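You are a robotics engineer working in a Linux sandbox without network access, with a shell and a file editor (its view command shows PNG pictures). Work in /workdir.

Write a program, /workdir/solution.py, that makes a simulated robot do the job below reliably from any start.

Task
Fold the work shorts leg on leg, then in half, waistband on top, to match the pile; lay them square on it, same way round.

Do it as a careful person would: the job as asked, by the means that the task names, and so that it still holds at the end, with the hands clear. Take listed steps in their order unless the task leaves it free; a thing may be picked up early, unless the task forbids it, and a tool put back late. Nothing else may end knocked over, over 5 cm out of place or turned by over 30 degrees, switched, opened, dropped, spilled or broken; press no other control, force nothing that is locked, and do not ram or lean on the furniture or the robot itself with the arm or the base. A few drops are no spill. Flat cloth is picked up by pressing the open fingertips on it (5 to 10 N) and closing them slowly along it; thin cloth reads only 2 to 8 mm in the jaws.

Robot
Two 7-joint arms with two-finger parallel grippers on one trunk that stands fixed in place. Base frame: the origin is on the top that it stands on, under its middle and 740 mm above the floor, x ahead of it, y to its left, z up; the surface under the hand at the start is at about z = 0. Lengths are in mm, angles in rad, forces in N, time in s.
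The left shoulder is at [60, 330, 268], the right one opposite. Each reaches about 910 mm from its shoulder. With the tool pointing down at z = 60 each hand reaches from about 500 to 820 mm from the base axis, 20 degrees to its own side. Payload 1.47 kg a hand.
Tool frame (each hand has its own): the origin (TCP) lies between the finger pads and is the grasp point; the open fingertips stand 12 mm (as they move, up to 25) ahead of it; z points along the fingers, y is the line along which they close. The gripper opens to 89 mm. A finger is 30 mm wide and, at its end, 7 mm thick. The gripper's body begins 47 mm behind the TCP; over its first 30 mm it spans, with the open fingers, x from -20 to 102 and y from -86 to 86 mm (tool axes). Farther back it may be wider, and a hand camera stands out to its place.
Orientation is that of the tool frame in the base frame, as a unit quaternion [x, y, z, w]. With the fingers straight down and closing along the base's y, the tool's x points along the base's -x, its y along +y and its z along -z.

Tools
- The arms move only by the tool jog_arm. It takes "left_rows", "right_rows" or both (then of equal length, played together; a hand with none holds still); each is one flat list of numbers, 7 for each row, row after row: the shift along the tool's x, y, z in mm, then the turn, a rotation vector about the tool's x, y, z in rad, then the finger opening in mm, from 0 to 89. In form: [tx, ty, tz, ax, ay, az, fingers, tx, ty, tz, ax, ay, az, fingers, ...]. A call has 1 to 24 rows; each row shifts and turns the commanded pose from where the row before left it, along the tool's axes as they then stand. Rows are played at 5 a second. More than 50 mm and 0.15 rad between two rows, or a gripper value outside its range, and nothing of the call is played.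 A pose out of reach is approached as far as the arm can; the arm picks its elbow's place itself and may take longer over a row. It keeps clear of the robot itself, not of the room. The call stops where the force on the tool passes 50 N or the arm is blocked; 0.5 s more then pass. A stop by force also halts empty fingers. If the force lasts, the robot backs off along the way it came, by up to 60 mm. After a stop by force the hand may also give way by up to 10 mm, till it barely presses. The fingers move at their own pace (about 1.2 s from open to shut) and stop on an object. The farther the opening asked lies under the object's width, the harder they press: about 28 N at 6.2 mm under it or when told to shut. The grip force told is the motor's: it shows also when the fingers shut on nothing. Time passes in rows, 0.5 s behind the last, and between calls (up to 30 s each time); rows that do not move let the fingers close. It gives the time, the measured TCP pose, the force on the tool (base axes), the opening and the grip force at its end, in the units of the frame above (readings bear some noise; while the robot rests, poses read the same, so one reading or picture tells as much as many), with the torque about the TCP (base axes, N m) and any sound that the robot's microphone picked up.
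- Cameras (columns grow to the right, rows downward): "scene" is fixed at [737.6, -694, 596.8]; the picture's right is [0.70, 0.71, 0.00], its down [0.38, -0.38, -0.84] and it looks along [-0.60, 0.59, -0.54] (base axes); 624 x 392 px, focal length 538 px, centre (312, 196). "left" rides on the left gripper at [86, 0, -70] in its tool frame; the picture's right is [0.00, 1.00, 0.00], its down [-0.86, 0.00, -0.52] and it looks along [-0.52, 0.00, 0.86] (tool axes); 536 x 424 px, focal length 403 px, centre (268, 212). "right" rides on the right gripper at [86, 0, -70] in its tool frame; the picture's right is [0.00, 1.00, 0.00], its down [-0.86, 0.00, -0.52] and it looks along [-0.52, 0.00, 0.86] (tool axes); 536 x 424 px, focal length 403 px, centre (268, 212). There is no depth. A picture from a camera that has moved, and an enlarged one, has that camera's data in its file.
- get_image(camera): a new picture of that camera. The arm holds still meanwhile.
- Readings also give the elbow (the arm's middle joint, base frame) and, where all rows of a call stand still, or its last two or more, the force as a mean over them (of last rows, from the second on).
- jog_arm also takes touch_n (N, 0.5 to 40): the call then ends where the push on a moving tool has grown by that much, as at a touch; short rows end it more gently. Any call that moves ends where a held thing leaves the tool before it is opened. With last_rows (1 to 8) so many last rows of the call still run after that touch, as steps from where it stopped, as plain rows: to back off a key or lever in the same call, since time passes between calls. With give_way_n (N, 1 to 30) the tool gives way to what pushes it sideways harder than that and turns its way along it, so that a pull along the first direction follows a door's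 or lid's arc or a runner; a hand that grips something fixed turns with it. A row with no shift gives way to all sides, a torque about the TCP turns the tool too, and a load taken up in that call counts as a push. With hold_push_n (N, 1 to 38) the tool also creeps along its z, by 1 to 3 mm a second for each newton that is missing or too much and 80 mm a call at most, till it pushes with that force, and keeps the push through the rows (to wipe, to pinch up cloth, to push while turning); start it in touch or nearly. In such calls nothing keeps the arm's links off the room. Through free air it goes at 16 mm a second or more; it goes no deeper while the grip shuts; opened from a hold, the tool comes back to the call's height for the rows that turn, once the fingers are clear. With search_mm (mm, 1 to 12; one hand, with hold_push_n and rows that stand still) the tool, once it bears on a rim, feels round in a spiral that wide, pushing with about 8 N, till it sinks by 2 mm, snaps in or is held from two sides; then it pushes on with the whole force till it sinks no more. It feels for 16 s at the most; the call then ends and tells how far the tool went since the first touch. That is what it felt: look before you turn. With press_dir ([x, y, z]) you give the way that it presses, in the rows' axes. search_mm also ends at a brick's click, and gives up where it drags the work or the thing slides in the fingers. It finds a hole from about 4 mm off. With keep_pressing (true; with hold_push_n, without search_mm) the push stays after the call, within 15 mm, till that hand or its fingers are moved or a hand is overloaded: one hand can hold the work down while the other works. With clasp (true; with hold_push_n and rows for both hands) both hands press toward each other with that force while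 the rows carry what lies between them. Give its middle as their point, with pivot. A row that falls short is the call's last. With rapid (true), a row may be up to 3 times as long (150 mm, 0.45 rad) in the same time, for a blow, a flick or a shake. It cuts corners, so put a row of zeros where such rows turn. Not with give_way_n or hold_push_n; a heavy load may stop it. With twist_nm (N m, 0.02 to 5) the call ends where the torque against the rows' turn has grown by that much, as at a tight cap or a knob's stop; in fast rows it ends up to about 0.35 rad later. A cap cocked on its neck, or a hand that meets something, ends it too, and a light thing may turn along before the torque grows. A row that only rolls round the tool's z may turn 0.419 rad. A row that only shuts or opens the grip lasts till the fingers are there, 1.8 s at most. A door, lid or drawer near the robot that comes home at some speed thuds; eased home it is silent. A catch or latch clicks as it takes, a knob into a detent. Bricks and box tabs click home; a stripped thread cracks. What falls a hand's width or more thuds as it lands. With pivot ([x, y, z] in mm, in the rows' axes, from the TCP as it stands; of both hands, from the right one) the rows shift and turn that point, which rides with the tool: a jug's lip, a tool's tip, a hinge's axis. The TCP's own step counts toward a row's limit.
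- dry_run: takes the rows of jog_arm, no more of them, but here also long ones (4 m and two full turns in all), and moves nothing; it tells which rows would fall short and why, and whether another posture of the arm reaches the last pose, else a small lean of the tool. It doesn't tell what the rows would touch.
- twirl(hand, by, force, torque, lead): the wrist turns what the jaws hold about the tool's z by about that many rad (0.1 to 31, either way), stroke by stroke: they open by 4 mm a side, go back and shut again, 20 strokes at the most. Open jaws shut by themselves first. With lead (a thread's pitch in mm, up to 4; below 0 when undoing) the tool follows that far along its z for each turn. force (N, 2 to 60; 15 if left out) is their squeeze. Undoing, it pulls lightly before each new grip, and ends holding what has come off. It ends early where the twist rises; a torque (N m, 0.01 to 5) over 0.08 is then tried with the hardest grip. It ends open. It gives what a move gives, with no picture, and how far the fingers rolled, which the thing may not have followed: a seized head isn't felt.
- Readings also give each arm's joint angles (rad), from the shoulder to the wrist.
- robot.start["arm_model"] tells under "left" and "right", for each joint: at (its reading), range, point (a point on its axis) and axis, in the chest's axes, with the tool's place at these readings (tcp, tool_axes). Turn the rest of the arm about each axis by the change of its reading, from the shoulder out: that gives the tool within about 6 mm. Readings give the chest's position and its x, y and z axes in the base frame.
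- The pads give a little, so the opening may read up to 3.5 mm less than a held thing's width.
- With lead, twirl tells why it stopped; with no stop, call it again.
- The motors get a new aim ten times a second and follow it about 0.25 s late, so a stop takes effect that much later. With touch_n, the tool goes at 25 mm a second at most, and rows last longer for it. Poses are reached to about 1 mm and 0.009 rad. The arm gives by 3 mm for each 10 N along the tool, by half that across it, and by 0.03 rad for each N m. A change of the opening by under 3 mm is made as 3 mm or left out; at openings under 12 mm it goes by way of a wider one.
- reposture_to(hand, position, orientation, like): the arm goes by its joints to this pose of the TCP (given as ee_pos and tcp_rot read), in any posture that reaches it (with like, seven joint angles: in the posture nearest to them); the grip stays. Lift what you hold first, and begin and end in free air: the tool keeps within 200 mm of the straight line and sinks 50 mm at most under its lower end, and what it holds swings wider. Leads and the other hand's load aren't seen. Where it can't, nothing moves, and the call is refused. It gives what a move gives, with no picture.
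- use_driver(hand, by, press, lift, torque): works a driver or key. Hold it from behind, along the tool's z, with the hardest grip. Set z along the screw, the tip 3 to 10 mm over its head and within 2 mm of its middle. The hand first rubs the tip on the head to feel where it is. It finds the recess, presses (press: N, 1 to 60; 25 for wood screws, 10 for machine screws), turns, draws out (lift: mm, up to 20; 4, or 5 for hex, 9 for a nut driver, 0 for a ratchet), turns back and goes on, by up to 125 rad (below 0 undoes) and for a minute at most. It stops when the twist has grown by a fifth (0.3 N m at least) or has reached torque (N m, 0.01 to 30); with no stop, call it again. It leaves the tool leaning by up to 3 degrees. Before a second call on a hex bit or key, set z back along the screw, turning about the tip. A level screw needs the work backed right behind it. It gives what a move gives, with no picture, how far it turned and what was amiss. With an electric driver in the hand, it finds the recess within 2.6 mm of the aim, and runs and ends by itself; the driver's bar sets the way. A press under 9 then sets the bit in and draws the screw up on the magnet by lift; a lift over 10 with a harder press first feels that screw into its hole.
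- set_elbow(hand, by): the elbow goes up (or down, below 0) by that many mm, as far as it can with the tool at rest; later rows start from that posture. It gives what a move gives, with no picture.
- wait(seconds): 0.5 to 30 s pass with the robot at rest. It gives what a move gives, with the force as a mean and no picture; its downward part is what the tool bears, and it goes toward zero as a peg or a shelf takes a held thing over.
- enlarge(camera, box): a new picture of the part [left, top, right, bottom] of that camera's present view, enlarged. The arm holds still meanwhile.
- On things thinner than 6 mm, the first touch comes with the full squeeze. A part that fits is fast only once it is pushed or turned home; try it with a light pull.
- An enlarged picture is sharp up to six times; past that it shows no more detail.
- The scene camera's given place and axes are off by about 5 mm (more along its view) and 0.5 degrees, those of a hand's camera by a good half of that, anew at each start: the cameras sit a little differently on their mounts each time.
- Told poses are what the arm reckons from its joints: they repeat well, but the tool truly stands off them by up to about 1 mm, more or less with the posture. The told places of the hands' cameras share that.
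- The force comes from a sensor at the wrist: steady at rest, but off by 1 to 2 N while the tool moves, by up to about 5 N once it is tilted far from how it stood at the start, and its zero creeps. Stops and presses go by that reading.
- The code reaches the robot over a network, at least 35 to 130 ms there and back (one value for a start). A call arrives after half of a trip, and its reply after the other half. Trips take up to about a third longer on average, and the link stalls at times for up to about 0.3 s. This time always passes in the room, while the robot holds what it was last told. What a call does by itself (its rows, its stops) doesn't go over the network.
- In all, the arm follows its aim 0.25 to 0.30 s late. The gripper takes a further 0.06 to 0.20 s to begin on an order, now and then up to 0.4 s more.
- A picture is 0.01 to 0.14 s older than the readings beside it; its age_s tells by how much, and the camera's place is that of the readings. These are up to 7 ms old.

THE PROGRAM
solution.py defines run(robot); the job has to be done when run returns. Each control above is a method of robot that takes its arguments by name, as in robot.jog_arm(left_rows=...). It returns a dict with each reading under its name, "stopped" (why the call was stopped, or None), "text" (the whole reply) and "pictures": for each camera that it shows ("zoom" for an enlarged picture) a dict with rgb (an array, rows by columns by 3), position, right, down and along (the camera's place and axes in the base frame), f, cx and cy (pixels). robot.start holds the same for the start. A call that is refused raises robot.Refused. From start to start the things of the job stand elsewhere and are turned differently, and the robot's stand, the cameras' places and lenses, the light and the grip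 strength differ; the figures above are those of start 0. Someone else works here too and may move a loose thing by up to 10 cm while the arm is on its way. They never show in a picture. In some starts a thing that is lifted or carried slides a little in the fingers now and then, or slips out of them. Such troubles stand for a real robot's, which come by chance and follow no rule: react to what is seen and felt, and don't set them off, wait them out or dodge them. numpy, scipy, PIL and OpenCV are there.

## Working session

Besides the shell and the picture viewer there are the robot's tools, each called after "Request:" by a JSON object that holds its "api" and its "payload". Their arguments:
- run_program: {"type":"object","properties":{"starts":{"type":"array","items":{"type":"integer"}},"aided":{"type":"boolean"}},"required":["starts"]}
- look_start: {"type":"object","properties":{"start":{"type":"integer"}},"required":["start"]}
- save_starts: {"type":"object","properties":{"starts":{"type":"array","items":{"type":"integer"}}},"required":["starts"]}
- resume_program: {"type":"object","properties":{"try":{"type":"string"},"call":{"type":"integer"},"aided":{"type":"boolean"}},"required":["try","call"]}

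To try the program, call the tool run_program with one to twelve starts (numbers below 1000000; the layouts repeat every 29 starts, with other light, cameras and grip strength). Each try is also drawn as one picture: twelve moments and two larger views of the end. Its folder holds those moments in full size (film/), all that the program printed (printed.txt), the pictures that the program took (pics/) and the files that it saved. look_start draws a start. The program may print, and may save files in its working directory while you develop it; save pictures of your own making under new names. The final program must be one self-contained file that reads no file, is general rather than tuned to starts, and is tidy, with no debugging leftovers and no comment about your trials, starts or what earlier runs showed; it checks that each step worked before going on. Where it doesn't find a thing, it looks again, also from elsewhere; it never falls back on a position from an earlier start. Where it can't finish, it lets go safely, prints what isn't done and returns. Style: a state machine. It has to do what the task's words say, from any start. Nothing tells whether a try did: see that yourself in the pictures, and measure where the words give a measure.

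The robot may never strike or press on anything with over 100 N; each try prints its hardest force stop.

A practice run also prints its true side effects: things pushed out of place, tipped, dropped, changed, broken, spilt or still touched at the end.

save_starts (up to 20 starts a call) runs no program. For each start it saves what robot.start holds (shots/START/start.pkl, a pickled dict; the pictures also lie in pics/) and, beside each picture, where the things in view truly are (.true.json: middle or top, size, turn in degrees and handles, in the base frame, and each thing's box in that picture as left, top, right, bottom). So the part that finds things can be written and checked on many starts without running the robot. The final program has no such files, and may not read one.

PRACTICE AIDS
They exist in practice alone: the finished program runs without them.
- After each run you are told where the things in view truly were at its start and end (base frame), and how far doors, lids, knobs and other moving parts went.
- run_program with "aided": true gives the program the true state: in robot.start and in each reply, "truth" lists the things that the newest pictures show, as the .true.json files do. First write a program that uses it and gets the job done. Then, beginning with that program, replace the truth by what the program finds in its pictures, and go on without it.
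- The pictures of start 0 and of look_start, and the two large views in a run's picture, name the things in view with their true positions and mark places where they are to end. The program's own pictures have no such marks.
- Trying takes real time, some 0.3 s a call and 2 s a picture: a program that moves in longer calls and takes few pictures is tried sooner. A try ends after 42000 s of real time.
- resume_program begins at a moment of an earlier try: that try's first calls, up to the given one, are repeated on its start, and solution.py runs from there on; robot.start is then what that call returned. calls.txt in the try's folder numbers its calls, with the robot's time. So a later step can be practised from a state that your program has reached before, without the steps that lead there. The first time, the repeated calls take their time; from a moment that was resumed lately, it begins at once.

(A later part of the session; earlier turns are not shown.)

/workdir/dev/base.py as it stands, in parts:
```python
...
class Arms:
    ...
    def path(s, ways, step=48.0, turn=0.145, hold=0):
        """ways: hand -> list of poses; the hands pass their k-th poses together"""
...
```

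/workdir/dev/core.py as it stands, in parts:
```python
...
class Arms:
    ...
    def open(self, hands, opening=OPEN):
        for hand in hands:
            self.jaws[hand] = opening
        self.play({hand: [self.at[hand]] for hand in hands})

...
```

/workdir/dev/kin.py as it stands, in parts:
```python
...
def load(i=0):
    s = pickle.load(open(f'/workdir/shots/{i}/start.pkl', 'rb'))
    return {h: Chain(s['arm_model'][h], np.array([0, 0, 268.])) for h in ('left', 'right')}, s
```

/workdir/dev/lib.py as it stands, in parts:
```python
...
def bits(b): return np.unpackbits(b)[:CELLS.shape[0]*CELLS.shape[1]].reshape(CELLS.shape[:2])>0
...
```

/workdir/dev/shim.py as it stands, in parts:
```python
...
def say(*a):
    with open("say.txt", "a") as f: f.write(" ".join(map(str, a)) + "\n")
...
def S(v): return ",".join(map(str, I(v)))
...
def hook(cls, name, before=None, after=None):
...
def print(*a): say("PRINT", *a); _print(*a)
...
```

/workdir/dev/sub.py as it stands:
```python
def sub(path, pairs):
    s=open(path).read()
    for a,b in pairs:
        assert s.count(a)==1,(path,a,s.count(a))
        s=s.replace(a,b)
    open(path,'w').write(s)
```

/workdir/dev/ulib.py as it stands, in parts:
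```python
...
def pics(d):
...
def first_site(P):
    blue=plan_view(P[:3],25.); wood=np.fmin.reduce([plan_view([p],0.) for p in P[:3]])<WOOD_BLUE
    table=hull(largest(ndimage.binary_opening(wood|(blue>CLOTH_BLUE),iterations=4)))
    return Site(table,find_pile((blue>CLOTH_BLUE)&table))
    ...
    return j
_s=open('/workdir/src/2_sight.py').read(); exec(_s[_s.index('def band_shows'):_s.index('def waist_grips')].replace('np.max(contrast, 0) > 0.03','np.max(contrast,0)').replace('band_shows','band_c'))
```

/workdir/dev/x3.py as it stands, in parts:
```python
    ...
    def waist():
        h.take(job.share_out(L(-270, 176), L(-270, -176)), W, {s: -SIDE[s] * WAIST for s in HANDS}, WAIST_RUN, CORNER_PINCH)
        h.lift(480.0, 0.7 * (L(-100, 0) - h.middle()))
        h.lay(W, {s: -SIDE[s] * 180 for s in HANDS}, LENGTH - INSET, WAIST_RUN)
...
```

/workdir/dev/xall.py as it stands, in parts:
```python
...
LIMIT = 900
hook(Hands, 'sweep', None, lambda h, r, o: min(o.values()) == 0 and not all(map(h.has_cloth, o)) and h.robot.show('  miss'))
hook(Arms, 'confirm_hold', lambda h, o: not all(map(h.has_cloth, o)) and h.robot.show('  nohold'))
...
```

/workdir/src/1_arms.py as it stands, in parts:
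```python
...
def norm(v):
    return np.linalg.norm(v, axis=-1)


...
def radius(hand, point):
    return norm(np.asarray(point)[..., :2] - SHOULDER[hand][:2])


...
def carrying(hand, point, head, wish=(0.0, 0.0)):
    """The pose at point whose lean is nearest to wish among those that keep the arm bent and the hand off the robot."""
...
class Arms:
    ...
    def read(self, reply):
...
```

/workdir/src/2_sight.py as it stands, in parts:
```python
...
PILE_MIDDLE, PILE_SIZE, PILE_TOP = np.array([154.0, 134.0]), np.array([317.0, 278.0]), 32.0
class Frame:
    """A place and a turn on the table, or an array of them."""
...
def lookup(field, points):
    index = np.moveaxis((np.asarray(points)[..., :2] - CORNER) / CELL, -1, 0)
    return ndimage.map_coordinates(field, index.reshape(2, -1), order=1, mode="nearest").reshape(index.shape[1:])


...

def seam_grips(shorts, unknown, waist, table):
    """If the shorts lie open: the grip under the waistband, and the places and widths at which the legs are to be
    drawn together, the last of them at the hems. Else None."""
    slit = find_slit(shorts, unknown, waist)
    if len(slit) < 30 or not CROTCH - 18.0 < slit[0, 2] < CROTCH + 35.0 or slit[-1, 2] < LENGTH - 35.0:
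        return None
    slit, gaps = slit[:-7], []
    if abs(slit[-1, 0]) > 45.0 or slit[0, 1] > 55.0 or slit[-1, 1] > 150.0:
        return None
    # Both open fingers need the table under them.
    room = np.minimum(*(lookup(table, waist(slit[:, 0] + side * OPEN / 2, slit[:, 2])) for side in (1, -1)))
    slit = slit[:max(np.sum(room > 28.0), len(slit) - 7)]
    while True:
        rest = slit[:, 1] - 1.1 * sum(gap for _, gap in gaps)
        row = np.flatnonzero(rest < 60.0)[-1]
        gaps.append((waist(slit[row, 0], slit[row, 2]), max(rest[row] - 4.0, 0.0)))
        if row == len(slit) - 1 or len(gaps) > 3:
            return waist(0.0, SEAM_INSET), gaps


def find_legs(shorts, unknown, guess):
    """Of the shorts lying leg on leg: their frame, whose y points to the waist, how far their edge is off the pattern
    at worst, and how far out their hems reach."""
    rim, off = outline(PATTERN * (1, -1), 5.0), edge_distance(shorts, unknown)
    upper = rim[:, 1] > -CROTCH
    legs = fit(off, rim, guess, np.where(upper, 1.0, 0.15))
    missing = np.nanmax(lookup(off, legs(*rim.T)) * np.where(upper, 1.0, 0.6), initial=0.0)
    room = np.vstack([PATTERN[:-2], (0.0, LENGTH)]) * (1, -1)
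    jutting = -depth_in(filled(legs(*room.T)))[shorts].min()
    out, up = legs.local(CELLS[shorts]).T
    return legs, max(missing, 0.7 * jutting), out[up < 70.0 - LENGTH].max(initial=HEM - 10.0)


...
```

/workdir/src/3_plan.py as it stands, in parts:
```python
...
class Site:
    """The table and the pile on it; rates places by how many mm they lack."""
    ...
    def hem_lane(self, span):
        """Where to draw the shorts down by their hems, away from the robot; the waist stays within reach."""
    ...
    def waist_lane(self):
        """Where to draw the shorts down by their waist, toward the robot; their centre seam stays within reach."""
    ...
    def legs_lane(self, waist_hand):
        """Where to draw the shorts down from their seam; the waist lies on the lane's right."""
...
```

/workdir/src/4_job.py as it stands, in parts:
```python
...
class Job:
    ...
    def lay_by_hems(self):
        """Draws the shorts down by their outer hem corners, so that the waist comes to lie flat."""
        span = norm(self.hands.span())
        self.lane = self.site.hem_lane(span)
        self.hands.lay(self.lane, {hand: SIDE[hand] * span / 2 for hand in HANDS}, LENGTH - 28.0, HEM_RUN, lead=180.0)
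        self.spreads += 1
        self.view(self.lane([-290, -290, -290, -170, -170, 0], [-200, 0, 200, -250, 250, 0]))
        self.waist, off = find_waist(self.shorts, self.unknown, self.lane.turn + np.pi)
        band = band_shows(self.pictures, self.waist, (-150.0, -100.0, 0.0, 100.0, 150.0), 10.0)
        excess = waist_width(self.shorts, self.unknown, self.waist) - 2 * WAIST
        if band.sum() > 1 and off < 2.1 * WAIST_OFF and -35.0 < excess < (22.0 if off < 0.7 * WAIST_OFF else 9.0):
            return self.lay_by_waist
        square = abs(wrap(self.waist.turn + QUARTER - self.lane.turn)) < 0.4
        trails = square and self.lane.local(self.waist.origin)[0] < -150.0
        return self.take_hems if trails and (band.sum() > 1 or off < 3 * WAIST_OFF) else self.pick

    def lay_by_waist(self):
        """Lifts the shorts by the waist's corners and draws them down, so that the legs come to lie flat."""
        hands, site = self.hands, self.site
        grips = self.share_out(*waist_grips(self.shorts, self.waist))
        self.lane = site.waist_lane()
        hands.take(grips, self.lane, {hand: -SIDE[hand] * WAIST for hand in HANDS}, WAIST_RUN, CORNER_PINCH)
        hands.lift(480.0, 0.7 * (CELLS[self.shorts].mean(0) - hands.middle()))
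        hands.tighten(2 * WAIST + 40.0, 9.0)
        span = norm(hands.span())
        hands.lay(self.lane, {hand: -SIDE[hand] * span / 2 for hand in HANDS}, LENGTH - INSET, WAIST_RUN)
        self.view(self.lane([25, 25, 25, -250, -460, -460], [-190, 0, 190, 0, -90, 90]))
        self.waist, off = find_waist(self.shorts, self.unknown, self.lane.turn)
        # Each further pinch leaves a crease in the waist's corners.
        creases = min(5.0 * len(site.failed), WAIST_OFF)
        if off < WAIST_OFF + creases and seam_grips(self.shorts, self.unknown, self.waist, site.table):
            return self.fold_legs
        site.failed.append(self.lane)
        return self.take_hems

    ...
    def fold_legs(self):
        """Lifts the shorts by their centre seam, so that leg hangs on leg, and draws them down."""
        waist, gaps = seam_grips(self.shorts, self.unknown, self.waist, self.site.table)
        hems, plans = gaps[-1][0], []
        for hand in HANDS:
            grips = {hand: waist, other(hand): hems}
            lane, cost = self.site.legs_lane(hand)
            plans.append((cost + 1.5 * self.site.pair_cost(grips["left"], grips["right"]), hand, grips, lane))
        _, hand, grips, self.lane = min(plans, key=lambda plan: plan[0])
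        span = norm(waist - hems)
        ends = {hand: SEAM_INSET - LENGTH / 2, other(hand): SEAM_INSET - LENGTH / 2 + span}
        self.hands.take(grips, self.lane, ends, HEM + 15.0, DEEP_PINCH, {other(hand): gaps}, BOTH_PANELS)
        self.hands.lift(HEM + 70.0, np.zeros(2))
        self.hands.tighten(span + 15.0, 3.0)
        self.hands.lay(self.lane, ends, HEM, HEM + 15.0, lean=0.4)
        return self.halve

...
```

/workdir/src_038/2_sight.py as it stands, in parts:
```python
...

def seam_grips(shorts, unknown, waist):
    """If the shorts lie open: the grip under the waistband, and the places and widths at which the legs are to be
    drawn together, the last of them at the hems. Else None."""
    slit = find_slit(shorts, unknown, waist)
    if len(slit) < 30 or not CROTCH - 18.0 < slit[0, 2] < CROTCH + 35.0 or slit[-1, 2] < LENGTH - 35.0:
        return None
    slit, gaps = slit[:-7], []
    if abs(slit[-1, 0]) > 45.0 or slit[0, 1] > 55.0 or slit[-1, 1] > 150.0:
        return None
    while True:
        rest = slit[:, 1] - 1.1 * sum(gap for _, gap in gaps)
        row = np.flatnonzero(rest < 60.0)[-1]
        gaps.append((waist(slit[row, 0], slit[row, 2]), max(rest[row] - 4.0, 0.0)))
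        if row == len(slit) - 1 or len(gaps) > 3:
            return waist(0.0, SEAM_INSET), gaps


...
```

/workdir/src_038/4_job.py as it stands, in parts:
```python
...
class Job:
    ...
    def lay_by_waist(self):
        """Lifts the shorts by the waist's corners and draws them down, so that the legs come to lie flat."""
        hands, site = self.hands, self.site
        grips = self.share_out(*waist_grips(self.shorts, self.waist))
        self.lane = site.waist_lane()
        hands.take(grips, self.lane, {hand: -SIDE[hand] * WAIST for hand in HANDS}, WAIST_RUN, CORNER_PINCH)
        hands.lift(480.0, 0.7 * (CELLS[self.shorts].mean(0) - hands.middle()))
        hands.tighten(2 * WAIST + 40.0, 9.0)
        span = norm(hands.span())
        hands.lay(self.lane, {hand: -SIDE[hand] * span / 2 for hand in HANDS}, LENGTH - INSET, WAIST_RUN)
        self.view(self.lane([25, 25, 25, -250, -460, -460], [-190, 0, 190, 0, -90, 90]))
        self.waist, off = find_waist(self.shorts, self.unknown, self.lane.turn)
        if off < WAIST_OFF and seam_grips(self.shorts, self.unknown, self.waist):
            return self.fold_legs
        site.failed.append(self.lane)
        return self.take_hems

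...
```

```bash
cd /workdir && python3 - <<'P'
exec(open('dev/sub.py').read())
sub('src/4_job.py',[
('self.waist, site.table):','self.waist):'),
('self.waist, self.site.table)','self.waist)'),
])
sub('src/2_sight.py',[
('def seam_grips(shorts, unknown, waist, table):','def seam_grips(shorts, unknown, waist):'),
('''    # Both open fingers need the table under them.
    room = np.minimum(*(lookup(table, waist(slit[:, 0] + side * OPEN / 2, slit[:, 2])) for side in (1, -1)))
    slit = slit[:max(np.sum(room > 28.0), len(slit) - 7)]
''',''),
('np.where(upper, 1.0, 0.15)','np.where(upper, 1.0, 0.4)'),
])
s=open('dev/xall.py').read().split('\n'); s=[l for l in s if 'has_cloth' not in l]
s.insert(4,"hook(Hands, 'sweep', lambda h, o: len(o) == 1 and min(o.values()) == 0 and h.robot.tag != 'pick' and say('  AGAIN', *o))")
open('dev/xall.py','w').write('\n'.join(s))
P
cat > dev/t1.py <<'P'
exec(open('/workdir/dev/ulib.py').read())
old=lambda self,p: np.where(lookup(self.off_pile,p)<35.,PILE_TOP,0.)
def f(d):
    if d.startswith('038'): S=first_site(pics(d))
    else:
        n=[i['notes'] for i in load(d) if 'table' in i.get('notes',{})][0]; S=Site(bits(n['table']),Frame(*n['pile']))
    R=[]
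    for k in (0,1):
        R.append([(l.origin.astype(int).tolist(),round(np.degrees(l.turn))) for l in (S.hem_lane(540.),S.waist_lane(),S.legs_lane('left')[0],S.legs_lane('right')[0])])
        S.floor=old.__get__(S)
    return ''.join(f"{d[9:]}(L{int(d[9:])%29}) {n} {b} -> {a}\n" for n,a,b in zip('HWlr',*R) if a!=b)
from multiprocessing import Pool
D=[os.path.basename(x) for x in sorted(glob.glob('/workdir/runs/042_*')+glob.glob('/workdir/runs/03[78]_*'))]
with Pool(4) as p: print(''.join(p.map(f,D)))
P
python3 dev/t1.py; dev/mk.sh dev/xall.py; diff -r src src_038 | grep '^<' | cut -c1-140 | head -70
```

```text
36(L7) H ([520, 280], 0) -> ([520, 380], 0)
36(L7) W ([200, 220], 150) -> ([200, 200], 160)
39(L10) W ([200, 200], 160) -> ([200, 240], 160)
42(L13) W ([180, 60], 160) -> ([180, 40], 160)
42(L13) l ([240, -140], 200) -> ([300, -120], 260)
43(L14) W ([200, 220], 160) -> ([200, 200], 160)
48(L19) H ([540, -140], 0) -> ([540, -160], 0)
48(L19) l ([300, -120], 260) -> ([240, -180], 200)
51(L22) H ([520, 280], 0) -> ([520, 360], 10)
55(L26) l ([260, -300], 200) -> ([280, -280], 200)
55(L26) r ([520, 160], 340) -> ([500, 180], 340)
290(L0) W ([260, 260], 130) -> ([200, -240], 210)
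300(L10) W ([200, 200], 160) -> ([200, 240], 160)
301(L11) l ([240, -180], 200) -> ([220, -220], 220)
306(L16) H ([540, -240], 0) -> ([540, -260], 0)
306(L16) l ([240, -180], 200) -> ([260, -240], 190)
307(L17) H ([500, -60], 10) -> ([540, -120], 0)
307(L17) l ([240, -120], 200) -> ([240, -220], 190)
308(L18) H ([540, -160], 0) -> ([540, -140], 0)
308(L18) l ([240, -180], 200) -> ([260, -240], 190)
310(L20) l ([240, -240], 200) -> ([260, -240], 190)
311(L21) l ([240, -120], 200) -> ([240, -220], 190)
316(L26) l ([260, -300], 200) -> ([240, -300], 200)
317(L27) W ([200, 0], 140) -> ([200, -240], 210)
317(L27) l ([240, -120], 200) -> ([300, -120], 260)
290(L0) W ([260, 260], 130) -> ([200, -240], 210)
301(L11) l ([240, -180], 200) -> ([220, -220], 220)
307(L17) H ([500, -60], 10) -> ([540, -120], 0)
307(L17) l ([300, -120], 260) -> ([240, -160], 200)
316(L26) l ([260, -300], 200) -> ([240, -300], 200)
62(L4) H ([540, 360], 10) -> ([520, 360], 10)
63(L5) l ([260, -240], 190) -> ([240, -240], 200)
67(L9) l ([260, -240], 190) -> ([240, -240], 200)
83(L25) W ([220, -260], 220) -> ([200, -240], 210)
84(L26) W ([200, -260], 210) -> ([200, -240], 210)
87(L0) W ([220, -300], 210) -> ([200, -240], 210)
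90(L3) H ([520, -380], 0) -> ([540, -360], 0)

1408 solution.py
< EMPTY = 0.6                      # jaws that read less hold nothing
<         lost = {hand for hand in self.holding if reply[hand + "_width"] < EMPTY}
<             with suppress(self.robot.Refused):
<                 self.unwind(hand)
< def waist_width(shorts, unknown, waist):
<     """How wide the shorts are where the waistband should end; they are wider there if it is tucked under."""
<     out = np.arange(-HEM, HEM)
<     places = waist(out, PATTERN[2, 1] - 2.0 + 0 * out)
<     return np.sum((lookup(depth_in(shorts), places) > 0.0) | (lookup(depth_in(unknown), places) > 0.0) & (abs(out) < WAIST))
< 
< 
<     legs = fit(off, rim, guess, np.where(upper, 1.0, 0.4))
< FOLD = 258.0                     # from the waist to the second fold
<         """The height of what a hand may find under it there."""
<         return np.where((abs(self.pile.local(points) - PILE_MIDDLE) < PILE_SIZE / 2 + 40.0).all(-1), PILE_TOP, 0.0)
<             cost += 6.0 * ((norm(self.lanes.origin - lane.origin) < 45.0) & (abs(wrap(self.lanes.turn - lane.turn)) < 0.2))
< BOTH_PANELS = 3.1                # jaws that read less on the first fold hold only half of its layers
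<     def pinch(self, grips, heads, opening, gaps=(), least=EMPTY, heap=0.0):
<         """Pinches up the cloth, and once more where the jaws don't read that least thickness.
<         A hand for which gaps in the cloth are listed draws those shut first."""
<         missed = {hand: p for hand, p in grips.items() if self.reply[hand + "_width"] < least}
<         if missed:
<             self.must(above(50.0, missed))
<             self.set_jaws(missed, min(opening + 18.0, OPEN))
<             self.sweep(dict.fromkeys(missed, 0.0))
<     def take(self, grips, lane, ends, run, opening, gaps=(), least=EMPTY):
<         self.pinch(grips, {hand: self.site.head_for(hand, stations) for hand in HANDS}, opening, gaps, least)
<                 if state != self.hang:
<                     self.grabs = 0
<         hands.change_over()
<         band = band_shows(self.pictures, self.waist, (-150.0, -100.0, 0.0, 100.0, 150.0), 10.0)
<         excess = waist_width(self.shorts, self.unknown, self.waist) - 2 * WAIST
<         if band.sum() > 1 and off < 2.1 * WAIST_OFF and -35.0 < excess < (22.0 if off < 0.7 * WAIST_OFF else 9.0):
<         # Each further pinch leaves a crease in the waist's corners.
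<         creases = min(5.0 * len(site.failed), WAIST_OFF)
<         if off < WAIST_OFF + creases and seam_grips(self.shorts, self.unknown, self.waist):
<         self.hands.take(grips, self.lane, ends, HEM + 15.0, DEEP_PINCH, {other(hand): gaps}, BOTH_PANELS)
<         legs, off, hems = find_legs(self.shorts, self.unknown | (site.table < 0.0), guess)
<             site.failed.append(self.lane)
<         lane = Frame(site.pile(6.0, 22.0 + slant * HEM / 2), site.pile.turn - QUARTER - slant)
<         hands.take(grips, lane, FOLD_GRIPS, FOLD, DEEP_PINCH, least=BOTH_LEGS)
```

Request:
{"api": "run_program", "payload": {"starts": [290,119,112,113,92,96,64,65,70,80,59,73], "aided": true}}

```text
start 290: the program ran to its end; ended at 927 s after 403 calls; force stops 0; side effects: none; picture: runs/045_start290/film.png
truly, at the start (base frame, mm): blue work shorts middle [318.0, -344.0, 27.0], its own corners (two of the hem, then the upper outer ends) [[272.0, -307.0, 2.0], [283.0, -432.0, 1.0], [278.0, -374.0, 13.0], [229.0, -346.0, 1.0]], the middle of its top edge [298.0, -485.0, 34.0], 24% lying open; folded work shorts middle [227.0, 42.0, 24.0], turned 89.0 degrees; folded work shorts middle [247.0, 43.0, 8.0], turned 87.0 degrees
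truly, at the end (base frame, mm): blue work shorts middle [363.0, -28.0, 55.0], its own corners (two of the hem, then the upper outer ends) [[339.0, -99.0, 89.0], [379.0, -113.0, 3.0], [374.0, 8.0, 1.0], [276.0, -62.0, 33.0]], the middle of its top edge [373.0, 40.0, 26.0], 16% lying open
hang: the cloth left the right hand
halve: the legs don't lie on each other
lay_by_waist: the cloth left the left hand
hang: the cloth left the left hand
hang: the cloth left the left hand

start 119: the program ran to its end; ended at 295 s after 124 calls; force stops 0; side effects: none; picture: runs/045_start119/film.png
truly, at the start (base frame, mm): blue work shorts middle [293.0, -414.0, 27.0], its own corners (two of the hem, then the upper outer ends) [[253.0, -373.0, 1.0], [247.0, -496.0, 1.0], [249.0, -440.0, 13.0], [204.0, -405.0, 1.0]], the middle of its top edge [255.0, -552.0, 34.0], 24% lying open; folded work shorts middle [257.0, 71.0, 24.0], turned 110.0 degrees; folded work shorts middle [280.0, 66.0, 8.0], turned 108.0 degrees
truly, at the end (base frame, mm): blue work shorts middle [273.0, 60.0, 45.0], its own corners (two of the hem, then the upper outer ends) [[195.0, 186.0, 34.0], [121.0, 159.0, 30.0], [135.0, 59.0, 47.0], [144.0, 75.0, 66.0]], the middle of its top edge [181.0, -106.0, 49.0], 30% lying open
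Done: the shorts lie folded on the pile.

start 112: the program ran to its end; ended at 487 s after 216 calls; force stops 0; side effects: none; picture: runs/045_start112/film.png
truly, at the start (base frame, mm): blue work shorts middle [295.0, -355.0, 27.0], its own corners (two of the hem, then the upper outer ends) [[260.0, -309.0, 1.0], [240.0, -431.0, 1.0], [249.0, -375.0, 13.0], [208.0, -335.0, 1.0]], the middle of its top edge [241.0, -487.0, 33.0], 24% lying open; folded work shorts middle [244.0, 78.0, 24.0], turned 93.0 degrees; folded work shorts middle [263.0, 80.0, 8.0], turned 90.0 degrees
truly, at the end (base frame, mm): blue work shorts middle [254.0, 65.0, 45.0], its own corners (two of the hem, then the upper outer ends) [[149.0, 198.0, 30.0], [273.0, 212.0, 38.0], [124.0, 138.0, 47.0], [129.0, 109.0, 45.0]], the middle of its top edge [111.0, -48.0, 49.0], 28% lying open
Done: the shorts lie folded on the pile.

start 113: the program ran to its end; ended at 339 s after 148 calls; force stops 0; side effects: none; picture: runs/045_start113/film.png
truly, at the start (base frame, mm): blue work shorts middle [382.0, -359.0, 27.0], its own corners (two of the hem, then the upper outer ends) [[356.0, -308.0, 1.0], [316.0, -426.0, 1.0], [334.0, -371.0, 13.0], [300.0, -326.0, 1.0]], the middle of its top edge [308.0, -481.0, 33.0], 24% lying open; folded work shorts middle [255.0, 54.0, 24.0], turned 78.0 degrees; folded work shorts middle [268.0, 42.0, 8.0], turned 75.0 degrees
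truly, at the end (base frame, mm): blue work shorts middle [260.0, 37.0, 44.0], its own corners (two of the hem, then the upper outer ends) [[220.0, 198.0, 47.0], [307.0, 194.0, 33.0], [129.0, 132.0, 48.0], [159.0, 130.0, 34.0]], the middle of its top edge [78.0, -14.0, 32.0], 30% lying open
Done: the shorts lie folded on the pile.

start 92: the program ran to its end; ended at 346 s after 146 calls; force stops 0; side effects: none; picture: runs/045_start92/film.png
truly, at the start (base frame, mm): blue work shorts middle [378.0, -238.0, 27.0], its own corners (two of the hem, then the upper outer ends) [[330.0, -206.0, 2.0], [352.0, -328.0, 1.0], [341.0, -272.0, 13.0], [290.0, -248.0, 1.0]], the middle of its top edge [372.0, -380.0, 34.0], 24% lying open; folded work shorts middle [299.0, 233.0, 24.0], turned 102.0 degrees
truly, at the end (base frame, mm): blue work shorts middle [314.0, 227.0, 44.0], its own corners (two of the hem, then the upper outer ends) [[248.0, 372.0, 34.0], [215.0, 379.0, 36.0], [157.0, 251.0, 40.0], [174.0, 250.0, 52.0]], the middle of its top edge [187.0, 73.0, 51.0], 31% lying open
Done: the shorts lie folded on the pile.

start 96: the program ran to its end; ended at 922 s after 414 calls; force stops 0; side effects: work shorts is still touched; picture: runs/045_start96/film.png
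truly, at the start (base frame, mm): blue work shorts middle [292.0, -157.0, 27.0], its own corners (two of the hem, then the upper outer ends) [[267.0, -106.0, 1.0], [224.0, -222.0, 1.0], [243.0, -168.0, 13.0], [211.0, -122.0, 1.0]], the middle of its top edge [214.0, -277.0, 34.0], 24% lying open; folded work shorts middle [284.0, 233.0, 24.0], turned 89.0 degrees; folded work shorts middle [304.0, 232.0, 8.0], turned 86.0 degrees
truly, at the end (base frame, mm): blue work shorts middle [363.0, -81.0, 520.0], its own corners (two of the hem, then the upper outer ends) [[352.0, 2.0, 243.0], [326.0, 22.0, 258.0], [467.0, -115.0, 682.0], [421.0, -187.0, 657.0]], the middle of its top edge [381.0, -165.0, 727.0], 9% lying open
hang: the cloth left the left hand
halve: a hand did not get to its place
recover: the cloth left the right hand
halve: a hand did not get to its place
recover: the cloth left the right hand
hang: the cloth left the right hand

start 64: the program ran to its end; ended at 719 s after 310 calls; force stops 0; side effects: none; picture: runs/045_start64/film.png
truly, at the start (base frame, mm): blue work shorts middle [227.0, -5.0, 27.0], its own corners (two of the hem, then the upper outer ends) [[230.0, 53.0, 2.0], [135.0, -26.0, 1.0], [179.0, 11.0, 13.0], [174.0, 67.0, 1.0]], the middle of its top edge [99.0, -69.0, 34.0], 24% lying open; folded work shorts middle [490.0, 383.0, 24.0], turned 30.0 degrees; folded work shorts middle [488.0, 366.0, 8.0], turned 27.0 degrees
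truly, at the end (base frame, mm): blue work shorts middle [470.0, 372.0, 44.0], its own corners (two of the hem, then the upper outer ends) [[565.0, 527.0, 38.0], [589.0, 465.0, 33.0], [455.0, 512.0, 57.0], [432.0, 516.0, 54.0]], the middle of its top edge [313.0, 450.0, 38.0], 30% lying open
hang: the cloth left the right hand
halve: a layer of the cloth is not in the jaws
recover: the cloth left the left hand
Done: the shorts lie folded on the pile.

start 65: the program ran to its end; ended at 272 s after 128 calls; force stops 0; side effects: none; picture: runs/045_start65/film.png
truly, at the start (base frame, mm): blue work shorts middle [261.0, 10.0, 27.0], its own corners (two of the hem, then the upper outer ends) [[258.0, 68.0, 1.0], [172.0, -22.0, 1.0], [211.0, 20.0, 13.0], [200.0, 76.0, 1.0]], the middle of its top edge [142.0, -68.0, 33.0], 24% lying open; folded work shorts middle [504.0, 399.0, 24.0], turned 32.0 degrees; folded work shorts middle [504.0, 381.0, 8.0], turned 29.0 degrees
truly, at the end (base frame, mm): blue work shorts middle [488.0, 383.0, 44.0], its own corners (two of the hem, then the upper outer ends) [[619.0, 510.0, 34.0], [570.0, 545.0, 31.0], [476.0, 523.0, 39.0], [458.0, 510.0, 71.0]], the middle of its top edge [304.0, 435.0, 40.0], 31% lying open; folded work shorts middle [504.0, 399.0, 24.0], turned 32.0 degrees
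Done: the shorts lie folded on the pile.

start 70: the program ran to its end; ended at 272 s after 123 calls; force stops 0; side effects: none; picture: runs/045_start70/film.png
truly, at the start (base frame, mm): blue work shorts middle [188.0, 22.0, 27.0], its own corners (two of the hem, then the upper outer ends) [[175.0, 78.0, 2.0], [106.0, -25.0, 1.0], [137.0, 23.0, 13.0], [117.0, 75.0, 1.0]], the middle of its top edge [85.0, -76.0, 33.0], 24% lying open; folded work shorts middle [530.0, 463.0, 24.0], turned 45.0 degrees; folded work shorts middle [546.0, 451.0, 8.0], turned 43.0 degrees
truly, at the end (base frame, mm): blue work shorts middle [529.0, 443.0, 44.0], its own corners (two of the hem, then the upper outer ends) [[607.0, 585.0, 33.0], [598.0, 554.0, 33.0], [486.0, 586.0, 70.0], [461.0, 580.0, 50.0]], the middle of its top edge [341.0, 475.0, 49.0], 29% lying open; folded work shorts middle [530.0, 463.0, 24.0], turned 45.0 degrees
Done: the shorts lie folded on the pile.

start 80: the program ran to its end; ended at 489 s after 297 calls; force stops 0; side effects: none; picture: runs/045_start80/film.png
truly, at the start (base frame, mm): blue work shorts middle [147.0, -56.0, 27.0], its own corners (two of the hem, then the upper outer ends) [[142.0, 2.0, 2.0], [60.0, -92.0, 1.0], [97.0, -48.0, 13.0], [84.0, 7.0, 1.0]], the middle of its top edge [32.0, -140.0, 33.0], 24% lying open
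truly, at the end (base frame, mm): blue work shorts middle [354.0, -14.0, 32.0], its own corners (two of the hem, then the upper outer ends) [[396.0, 86.0, 1.0], [429.0, -66.0, 1.0], [375.0, -90.0, 1.0], [302.0, -4.0, 1.0]], the middle of its top edge [216.0, -35.0, 4.0], 21% lying open
halve: a hand did not get to its place
recover: a hand did not get to its place
recover: a hand did not get to its place
recover: a hand did not get to its place
recover: a hand did not get to its place
recover: a hand did not get to its place
recover: the cloth left the left hand
hang: a hand did not get to its place
hang: a hand did not get to its place
hang: a hand did not get to its place
recover: a hand did not get to its place
recover: a hand did not get to its place
recover: a hand did not get to its place
recover: a hand did not get to its place
recover: a hand did not get to its place
recover: a hand did not get to its place
recover: a hand did not get to its place
recover: a hand did not get to its place
recover: a hand did not get to its place
recover: a hand did not get to its place
recover: a hand did not get to its place
recover: a hand did not get to its place
recover: a hand did not get to its place
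recover: a hand did not get to its place
recover: a hand did not get to its place
Not done: the shorts are not folded on the pile; the step 'recover' kept failing.

start 59: the program ran to its end; ended at 355 s after 146 calls; force stops 0; side effects: none; picture: runs/045_start59/film.png
truly, at the start (base frame, mm): blue work shorts middle [353.0, -201.0, 27.0], its own corners (two of the hem, then the upper outer ends) [[324.0, -150.0, 2.0], [288.0, -269.0, 1.0], [304.0, -214.0, 13.0], [269.0, -170.0, 1.0]], the middle of its top edge [282.0, -324.0, 34.0], 24% lying open; folded work shorts middle [372.0, 300.0, 24.0], turned 95.0 degrees; folded work shorts middle [391.0, 301.0, 8.0], turned 92.0 degrees
truly, at the end (base frame, mm): blue work shorts middle [388.0, 289.0, 45.0], its own corners (two of the hem, then the upper outer ends) [[349.0, 442.0, 34.0], [302.0, 439.0, 41.0], [244.0, 319.0, 46.0], [249.0, 342.0, 66.0]], the middle of its top edge [247.0, 157.0, 52.0], 30% lying open
Done: the shorts lie folded on the pile.

start 73: the program ran to its end; ended at 387 s after 173 calls; force stops 0; side effects: none; picture: runs/045_start73/film.png
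truly, at the start (base frame, mm): blue work shorts middle [354.0, -135.0, 27.0], its own corners (two of the hem, then the upper outer ends) [[330.0, -83.0, 1.0], [284.0, -198.0, 1.0], [305.0, -145.0, 13.0], [274.0, -98.0, 1.0]], the middle of its top edge [274.0, -253.0, 33.0], 24% lying open; folded work shorts middle [363.0, 314.0, 24.0], turned 100.0 degrees; folded work shorts middle [380.0, 312.0, 8.0], turned 97.0 degrees
truly, at the end (base frame, mm): blue work shorts middle [373.0, 296.0, 44.0], its own corners (two of the hem, then the upper outer ends) [[314.0, 431.0, 33.0], [246.0, 437.0, 35.0], [237.0, 313.0, 50.0], [239.0, 331.0, 64.0]], the middle of its top edge [261.0, 141.0, 52.0], 29% lying open; folded work shorts middle [363.0, 314.0, 24.0], turned 100.0 degrees
Done: the shorts lie folded on the pile.
```

```bash
cd /workdir; sed -n '/^HALVE/,$p' runs/045_start80/say.txt | grep -v "^PRINT" | cut -c1-215 | awk 'NR<20 || (NR>30 && NR<42)'; tail -4 runs/045_start80/say.txt | cut -c1-215; echo; grep -A14 '^HALVE' runs/045_start96/say.txt | cut -c1-215; echo;  grep -A11 -m1 '^HALVE' runs/045_start64/say.txt | cut -c1-215
```

```text
HALVE #125 t283
  seen 0.49 Oa601,-19,22 Ob587,-27,1 Wb248,276,14 Wa246,269,27 N92,182,9
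  find_legs 16 O295
  pinch r272,-1 N:256 Wa:271 l423,111 Ob:213 Oa:220
  shut #134 t309 l425,110,30 w10.5 g22 F6 r273,1,31 w10.8 g27 F9
   ~r #135 w10.8>8.7 z324
  lay 526,174 -46
 ! short halve 136 right : row 8 (row 8: joint 5, 6 at its end (1 is at the shoulder); short by 21.0 mm and 0.0 rad) 380,256,332 224,119,332
 ! short halve 137 right : row 1 (row 1: joint 5, 6 at its end (1 is at the shoulder); short by 5.0 mm and 0.0 rad) 384,258,332 226,120,332
 ! short halve 138 right : row 1 (row 1: joint 5, 6 at its end (1 is at the shoulder); short by 5.0 mm and 0.0 rad) 388,259,332 229,120,332
 ! short halve 139 right : row 1 (row 1: joint 5, 6 at its end (1 is at the shoulder); short by 5.0 mm and 0.0 rad) 391,262,333 231,120,333
RECOVER #139 t319 l391,262,333 w9.9 g21 F11 r231,120,333 w8.4 g22 F11
   ~l #141 w9.9>8.1 z387
 ! short recover 141 right : row 6 (row 6: joint 5, 6 at its end (1 is at the shoulder); short by 25.0 mm and 0.14 rad) 388,247,387 252,74,374
 ! short recover 142 right : row 3 (row 3: joint 5, 6 at its end (1 is at the shoulder); short by 12.0 mm and 0.07 rad) 387,244,395 256,64,381
 ! short recover 143 right : row 3 (row 3: joint 5, 6 at its end (1 is at the shoulder); short by 13.0 mm and 0.07 rad) 389,248,400 258,55,386
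   ~l #144 w7.2>3.9 z405
 ! short recover 144 right : row 3 (row 3: joint 5, 6 at its end (1 is at the shoulder); short by 13.0 mm and 0.07 rad) 390,249,405 262,44,392
RECOVER #144 t325 l390,249,405 w3.9 g28 F10 r262,44,392 w8.7 g22 F10
 ! short recover 157 right : row 2 (row 2: joint 5, 6 at its end (1 is at the shoulder); short by 7.0 mm and 0.035 rad) 385,230,458 278,-5,431
 ! short recover 158 right : row 2 (row 2: joint 5, 6 at its end (1 is at the shoulder); short by 7.0 mm and 0.035 rad) 386,229,462 280,-7,434
 ! short recover 159 right : row 2 (row 2: joint 5, 6 at its end (1 is at the shoulder); short by 6.0 mm and 0.035 rad) 384,229,464 281,-11,435
RECOVER #159 t342 l384,229,464 w3.9 g28 F38 r281,-11,435 w11.1 g28 F38
 ! short recover 161 right : row 2 (row 2: joint 5, 6 at its end (1 is at the shoulder); short by 5.0 mm and 0.035 rad) 385,227,470 283,-17,440
 ! short recover 162 right : row 2 (row 2: joint 5, 6 at its end (1 is at the shoulder); short by 6.0 mm and 0.035 rad) 384,227,475 284,-22,443
 ! short recover 163 right : row 2 (row 2: joint 5, 6 at its end (1 is at the shoulder); short by 7.0 mm and 0.035 rad) 384,229,478 285,-26,445
 ! short recover 164 right : row 2 (row 2: joint 5, 6 at its end (1 is at the shoulder); short by 7.0 mm and 0.035 rad) 384,226,481 286,-30,447
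RECOVER #164 t347 l384,226,481 w3.3 g28 F37 r286,-30,447 w10.8 g28 F36
   ~l #166 w3.3>0.0 z491
   ~r #166 w10.8>7.2 z448
 ! short recover 296 right : row 2 (row 2: joint 5, 6 at its end (1 is at the shoulder); short by 5.0 mm and 0.035 rad) 250,609,330 324,-34,501
PRINT Not done: the shorts are not folded on the pile; the step 'recover' kept failing.
END #297 t489
real 4223

HALVE #147 t318
  seen 0.48 Oa512,80,34 Ob509,84,1 Wb147,-207,18 Wa153,-196,21 N209,-370,15
  find_legs 11 O288
  pinch r428,-228 N:261 Wa:277 l354,-55 Oa:207 Ob:208
  shut #155 t341 l356,-58,31 w9.6 g28 F7 r430,-227,32 w10.8 g24 F8
  lay 381,86 -6
 ! wound right 157 133,144,333 [-0.5, -0.9, 1.2, 1.7, 0.9, 1.8, 2.4]
 ! short halve 159 left : row 9 (row 9: the arm would meet the robot's body; short by 3.0 mm and 0.052 rad) 152,328,295 132,144,292
 ! short halve 160 left : row 3 (row 3: the arm would meet the robot's body; short by 4.0 mm and 0.07 rad) 152,328,295 133,143,286
 ! short halve 161 left : row 3 (row 3: the arm would meet the robot's body; short by 4.0 mm and 0.07 rad) 152,328,295 134,143,283
 ! short halve 162 left : row 3 (row 3: the arm would meet the robot's body; short by 4.0 mm and 0.07 rad) 152,328,295 133,143,283
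PRINT halve: a hand did not get to its place
RECOVER #162 t357 l152,328,295 w8.4 g25 F7 r133,143,283 w9.6 g21 F1
   ~r #164 w9.6>0.0 z448
 ! stop recover 164 stopped in row 10 (right hand): the held thing left the tool; the commanded pose is now the measured one
--
HALVE #339 t742
 ! reposture left 340 [-0.9, -0.5, -0.0, 2.2, -0.0, 1.4, -0.3]
  seen 0.49 Oa513,100,19 Ob531,93,2 Wb158,-204,6 Wa156,-195,26 N212,-369,12
  find_legs 13 O294
  pinch r436,-223 N:266 Wb:278 l358,-52 Oa:216 Ob:225
  shut #348 t766 l360,-54,31 w9.2 g23 F7 r437,-222,30 w10.4 g24 F7
  lay 379,86 -5
 ! short halve 352 left : row 8 (row 8: the arm would meet the robot's body; short by 4.0 mm and 0.07 rad) 149,326,302 130,141,297
 ! short halve 353 left : row 3 (row 3: the arm would meet the robot's body; short by 4.0 mm and 0.07 rad) 149,326,302 130,141,291
 ! short halve 354 left : row 3 (row 3: the arm would meet the robot's body; short by 4.0 mm and 0.07 rad) 149,326,302 130,141,289
 ! short halve 355 left : row 3 (row 3: the arm would meet the robot's body; short by 4.0 mm and 0.07 rad) 149,326,301 130,141,290
PRINT halve: a hand did not get to its place
RECOVER #355 t782 l149,326,301 w8.0 g21 F6 r130,141,290 w10.0 g23 F1
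   ~r #357 w10.0>0.0 z444
 ! stop recover 357 stopped in row 10 (right hand): the held thing left the tool; the commanded pose is now the measured one

HALVE #176 t403
  seen 0.48 Oa589,-34,6 Ob574,-32,-37 Wb235,269,17 Wa213,262,46 N78,178,2
  find_legs 14 O287
  pinch r253,-2 N:250 Wa:266 l409,104 Ob:213 Oa:226
  shut #185 t427 l410,102,30 w11.8 g25 F7 r254,-1,30 w10.7 g24 F7
  lay 407,228 -65
 ! wound left 187 496,550,333 [1.4, -0.7, -1.4, 1.7, -0.7, 1.6, 0.5]
   ~l #189 w11.1>4.8 z91
PRINT halve: a layer of the cloth is not in the jaws
RECOVER #190 t443 l605,320,66 w5.2 g6 F1 r436,244,71 w10.4 g23 F6
   ~r #192 w10.4>8.9 z194
   ~l #193 w4.8>0.0 z428
```

```bash
cd /workdir; python3 -c "
import pickle,glob
s=pickle.load(open(sorted(glob.glob('shots/*/start.pkl'))[0],'rb'));m=s['arm_model']['right']
print([j['range'] for j in (m['joints'] if 'joints' in m else [v for v in m.values() if isinstance(v,dict)])])"; grep "wound\|reposture" runs/045_start80/say.txt runs/045_start96/say.txt | cut -c10-120; cat dev/x3.py dev/reh.sh; cat > solution.py <<'P'
def run(robot):
    def show(t,r): print(t, r["clock"], r["right_ee_pos"], r["right_joint angles"], r["right_elbow"], r["left_joint angles"], r["stopped"], [l[:150] for l in r["text"].split("\n") if ":" not in l[:22] and "allow" not in l])
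    show("start",robot.start)
    try: show("elbow",robot.set_elbow(hand="right",by=300))
    except robot.Refused as e: print(e)
P
```

```text
[]
start80/say.txt: ! wound left 64 149,569,491 [0.4, -1.0, -0.5, 1.7, -0.6, 2.2, 1.4]
start80/say.txt: ! reposture left 73 [-0.9, -0.5, -0.0, 2.2, -0.0, 1.4, -0.3]
start80/say.txt: ! wound left 87 404,312,135 [-2.0, 0.6, 2.1, 2.6, -0.6, 1.0, 1.4]
start80/say.txt: ! reposture left 94 [-0.9, -0.5, -0.0, 2.2, -0.0, 1.4, -0.3]
start80/say.txt: ! wound right 124 378,-156,71 [-0.9, 0.3, 1.6, 2.6, 2.0, -0.3, -0.6]
start96/say.txt: ! wound right 89 506,-490,120 [1.6, -0.6, -1.8, 2.1, -0.7, 1.0, 1.7]
start96/say.txt: ! reposture right 96 [-0.9, -0.5, -0.0, 2.2, -0.0, 1.4, -0.3]
start96/say.txt: ! wound right 157 133,144,333 [-0.5, -0.9, 1.2, 1.7, 0.9, 1.8, 2.4]
start96/say.txt: ! wound left 290 229,-61,151 [-0.3, -0.3, 1.4, 2.3, 0.3, 0.9, -0.6]
start96/say.txt: ! wound left 302 134,-68,63 [-0.3, -0.7, 1.7, 2.4, 0.9, 0.9, -0.3]
start96/say.txt: ! reposture left 308 [-0.9, -0.5, -0.0, 2.2, -0.0, 1.4, -0.3]
start96/say.txt: ! wound left 311 460,-96,149 [-1.5, -0.8, 2.0, 1.6, 0.8, 1.3, 0.9]
start96/say.txt: ! reposture left 340 [-0.9, -0.5, -0.0, 2.2, -0.0, 1.4, -0.3]
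# air rehearsal of all lays, 75 mm higher than in earnest
def DEV(job):
    job.survey(); h, site, R = job.hands, job.site, job.robot
    site.floor = lambda p: 60.0 + 0 * norm(np.asarray(p)[..., :2])
    Hands.touch = lambda self, s: None
    _play = Hands.play
    Hands.play = lambda self, p, jaws=None, hold_push_n=0, **k: _play(self, p, jaws, **k)
    Hands.sweep = lambda self, s: None
    Hands.confirm_hold = lambda self, s: None
    Hands.tighten = lambda self, *a: None
    Hands.let_go = lambda self: self.rise()
    def tr(name, f):
        R.tag = name
        try: f()
        except (Setback, R.Refused) as e: say("FAIL", name, e); h.rise()
    L = site.hem_lane(540.0)
    def hems():
        h.travel({s: carrying(s, raised(site.hanging_spot() + (20.0, SIDE[s] * 270), 540.0), SIDE[s] * QUARTER) for s in HANDS})
        h.lay(L, {s: SIDE[s] * 270 for s in HANDS}, LENGTH - 28.0, HEM_RUN, lead=180.0)
    tr("hems", hems)
    W = site.waist_lane()
    def waist():
        h.take(job.share_out(L(-270, 176), L(-270, -176)), W, {s: -SIDE[s] * WAIST for s in HANDS}, WAIST_RUN, CORNER_PINCH)
        h.lift(480.0, 0.7 * (L(-100, 0) - h.middle()))
        h.lay(W, {s: -SIDE[s] * 180 for s in HANDS}, LENGTH - INSET, WAIST_RUN)
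    tr("waist", waist)
    global seam_grips, find_legs
    seam_grips = lambda *a: (W(-30, 0), [(W(-400, 0), 0.0)])
    tr("legs", job.fold_legs)
    find_legs = lambda a, b, g: (g, 0, 290)
    job.view = lambda *a: None; job.follow_pile = lambda b: None
    tr("halve", job.halve)
    tr("finish", job.finish)
for d in runs/$1_*; do echo "== ${d#runs/}: $(grep -E "^  (lay|pinch)" $d/say.txt | sed -E 's/ (Oa|Ob|Wa|Wb|N):[0-9]+//g; s/^ +//; s/pinch/p/' | tr '\n' ';')";  grep -E "^( ! (short|stop)|FAIL|Trace|.*Error)" $d/say.txt | sed -E 's/row [0-9]+ \(//; s/the arm (would )?//' | cut -c1-200; done
```

Request:
{"api": "resume_program", "payload": {"try": "045_start80", "call": 136}}

```text
start 80: the program ran to its end; ended at 316 s after 1 calls; force stops 0; side effects: work shorts is still touched; picture: runs/046_start80/film.png
truly, at the start (base frame, mm): blue work shorts middle [147.0, -56.0, 27.0], its own corners (two of the hem, then the upper outer ends) [[142.0, 2.0, 2.0], [60.0, -92.0, 1.0], [97.0, -48.0, 13.0], [84.0, 7.0, 1.0]], the middle of its top edge [32.0, -140.0, 33.0], 24% lying open
truly, at the end (base frame, mm): blue work shorts middle [431.0, 446.0, 225.0], its own corners (two of the hem, then the upper outer ends) [[553.0, 521.0, 121.0], [519.0, 525.0, 112.0], [421.0, 500.0, 102.0], [418.0, 518.0, 118.0]], the middle of its top edge [328.0, 390.0, 104.0], 10% lying open; folded work shorts middle [552.0, 353.0, 24.0], turned 48.0 degrees; folded work shorts middle [566.0, 341.0, 8.0], turned 45.0 degrees
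start 314.4 [370.5, 376.7, 337.1] [-1.517, -0.911, 2.107, 0.89, 0.846, 1.098, 0.094] [92.0, -80.0, 427.0] [-0.023, -0.005, -0.354, 1.737, -0.002, 1.401, 0.405] None []
elbow 316.1 [370.5, 376.6, 337.6] [-1.515, -0.909, 2.105, 0.894, 0.848, 1.096, 0.094] [91.0, -80.0, 427.1] [-0.023, -0.007, -0.354, 1.738, -0.002, 1.4, 0.405] None ['right hand out of reach, approached as far as the arm can: row 1']
```

```bash
cd /workdir && cat > dev/t1.py <<'P'
exec(open('/workdir/dev/ulib.py').read())
for r in (70,92,105,120,140,170):
    print(r,[round(float(carrying('left',(60+r,330,z),0.)[4]),2) for z in (335,280,240,200,150)])
def f(d):
    L=load(d); T=[[t for t in it['all'] or [] if t['name'].startswith('folded')] for it in L]
    g=lambda t:[v for k,v in t.items() if k in('middle','top')][0]
    T=[(it['call'],np.array(g(t[0])[:2])) for it,t in zip(L,T) if t and g(t[0])[2]>15]
    J=[(b[0],np.round(b[1]-a[1]).tolist()) for a,b in zip(T,T[1:]) if norm(b[1]-a[1])>4]
    n=[i['notes'] for i in L if 'table' in i.get('notes',{})][0]; F=Frame(*n['pile'])
    lane=Frame(F(6,22+.05*145),F.turn-QUARTER-.05); S={h:lane(-253,o) for h,o in FOLD_GRIPS.items()}
    return (int(d[9:])%29,f"L{int(d[9:])%29} own{radius('left',S['left']):.0f} oth{radius('left',S['right']):.0f} pole{min(norm(v) for v in S.values()):.0f}",f"{d} {J}" if J else '')
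from multiprocessing import Pool
D=[os.path.basename(x) for x in sorted(glob.glob('/workdir/runs/04[25]_*')+glob.glob('/workdir/runs/037_*')+glob.glob('/workdir/runs/02[12568]_*'))]
with Pool(4) as p: R=p.map(f,D)
print('; '.join(v for k,v in sorted({a:b for a,b,_ in R}.items()))); print([c for _,_,c in R if c])
P
python3 dev/t1.py; grep -h "! short" runs/04[25]*/say.txt runs/037*/say.txt | grep -v "joint 5, 6" | sed -E 's/ [0-9]+ (left|right) : row [0-9]+ \(row [0-9]+:/ \1/' | cut -c9-170 | head -30
```

```text
70 [-0.24, -1.08, -1.4, -1.4, -1.2]
92 [0.0, -1.08, -1.32, -1.2, -0.92]
105 [0.0, -0.64, -0.92, -0.96, -0.76]
120 [0.0, -0.36, -0.64, -0.68, -0.6]
140 [0.0, -0.08, -0.32, -0.4, -0.36]
170 [0.0, 0.0, 0.0, -0.04, -0.04]
 fold_legs left the arm would meet the other arm; short by 13.0 mm and 0.0 rad) 124,-89,34 494,-158,47
 hang right the arm would meet the robot's body; short by 3.0 mm and 0.0 rad) 339,42,881 198,-266,274
 halve left the arm would meet the robot's body; short by 3.0 mm and 0.052 rad) 152,328,295 132,144,292
 halve left the arm would meet the robot's body; short by 4.0 mm and 0.07 rad) 152,328,295 133,143,286
 halve left the arm would meet the robot's body; short by 4.0 mm and 0.07 rad) 152,328,295 134,143,283
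 halve left the arm would meet the robot's body; short by 4.0 mm and 0.07 rad) 152,328,295 133,143,283
 halve left the arm would meet the robot's body; short by 4.0 mm and 0.07 rad) 149,326,302 130,141,297
 halve left the arm would meet the robot's body; short by 4.0 mm and 0.07 rad) 149,326,302 130,141,291
 halve left the arm would meet the robot's body; short by 4.0 mm and 0.07 rad) 149,326,302 130,141,289
 halve left the arm would meet the robot's body; short by 4.0 mm and 0.07 rad) 149,326,301 130,141,290
 fold_legs left the arm would meet the other arm; short by 5.0 mm and 0.017 rad) 115,-67,38 463,-198,36
 fold_legs left the arm would meet the other arm; short by 12.0 mm and 0.0 rad) 115,-67,38 462,-201,48
 lay_by_waist left the arm would meet the robot's body; short by 5.0 mm and 0.0 rad) 207,-294,31 301,-632,25multiprocessing.pool.RemoteTraceback: 
"""
Traceback (most recent call last):
  File "/workdir/dev/t1.py", line 7, in f
    T=[(it['call'],np.array(g(t[0])[:2])) for it,t in zip(L,T) if t and g(t[0])[2]>15]
                                                                        ~^^^^^^
  File "/workdir/dev/t1.py", line 6, in <lambda>
    g=lambda t:[v for k,v in t.items() if k in('middle','top')][0]
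               ~~~~~~~~~~~~~~~~~~~~~~~~~~~~~~~~~~~~~~~~~~~~~~~~^^^
IndexError: list index out of range
"""

The above exception was the direct cause of the following exception:

Traceback (most recent call last):
  File "/workdir/dev/t1.py", line 14, in <module>
    with Pool(4) as p: R=p.map(f,D)
                         ~~~~~^^^^^
IndexError: list index out of range
```

```bash
cd /workdir && python3 - <<'P'
import pickle
L=pickle.load(open('runs/045_start80/log.pkl','rb')); print([t for t in L[0]['all'] if t['name'].startswith('fold')][0])
P
sed -i "s/g=lambda t:.*/g=lambda t:[v for k,v in t.items() if isinstance(v,list) and len(v)==3][0]/; /^for r in/,+1d" dev/t1.py; python3 dev/t1.py 2>&1 | tail -3
```

```text
L0 own203 oth388 pole94; L1 own176 oth228 pole293; L2 own474 oth291 pole557; L3 own231 oth418 pole143; L4 own522 oth335 pole627; L5 own97 oth256 pole203; L6 own489 oth301 pole572; L7 own500 oth312 pole583; L8 own118 oth177 pole218; L9 own87 oth212 pole180; L10 own442 oth271 pole522; L11 own211 oth96 pole332; L12 own521 oth335 pole608; L13 own222 oth182 pole395; L14 own464 oth277 pole563; L15 own157 oth220 pole296; L17 own204 oth103 pole349; L19 own191 oth167 pole350; L22 own481 oth314 pole530; L24 own465 oth289 pole521; L25 own182 oth366 pole104; L26 own181 oth343 pole89; L28 own445 oth293 pole514
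['028_start33 [(50, [2.0, -8.0])]', '042_start290 [(408, [4.0, -4.0]), (432, [11.0, -10.0])]', '045_start290 [(282, [4.0, -6.0])]']Traceback (most recent call last):
  File "<stdin>", line 2, in <module>
IndexError: list index out of range
```

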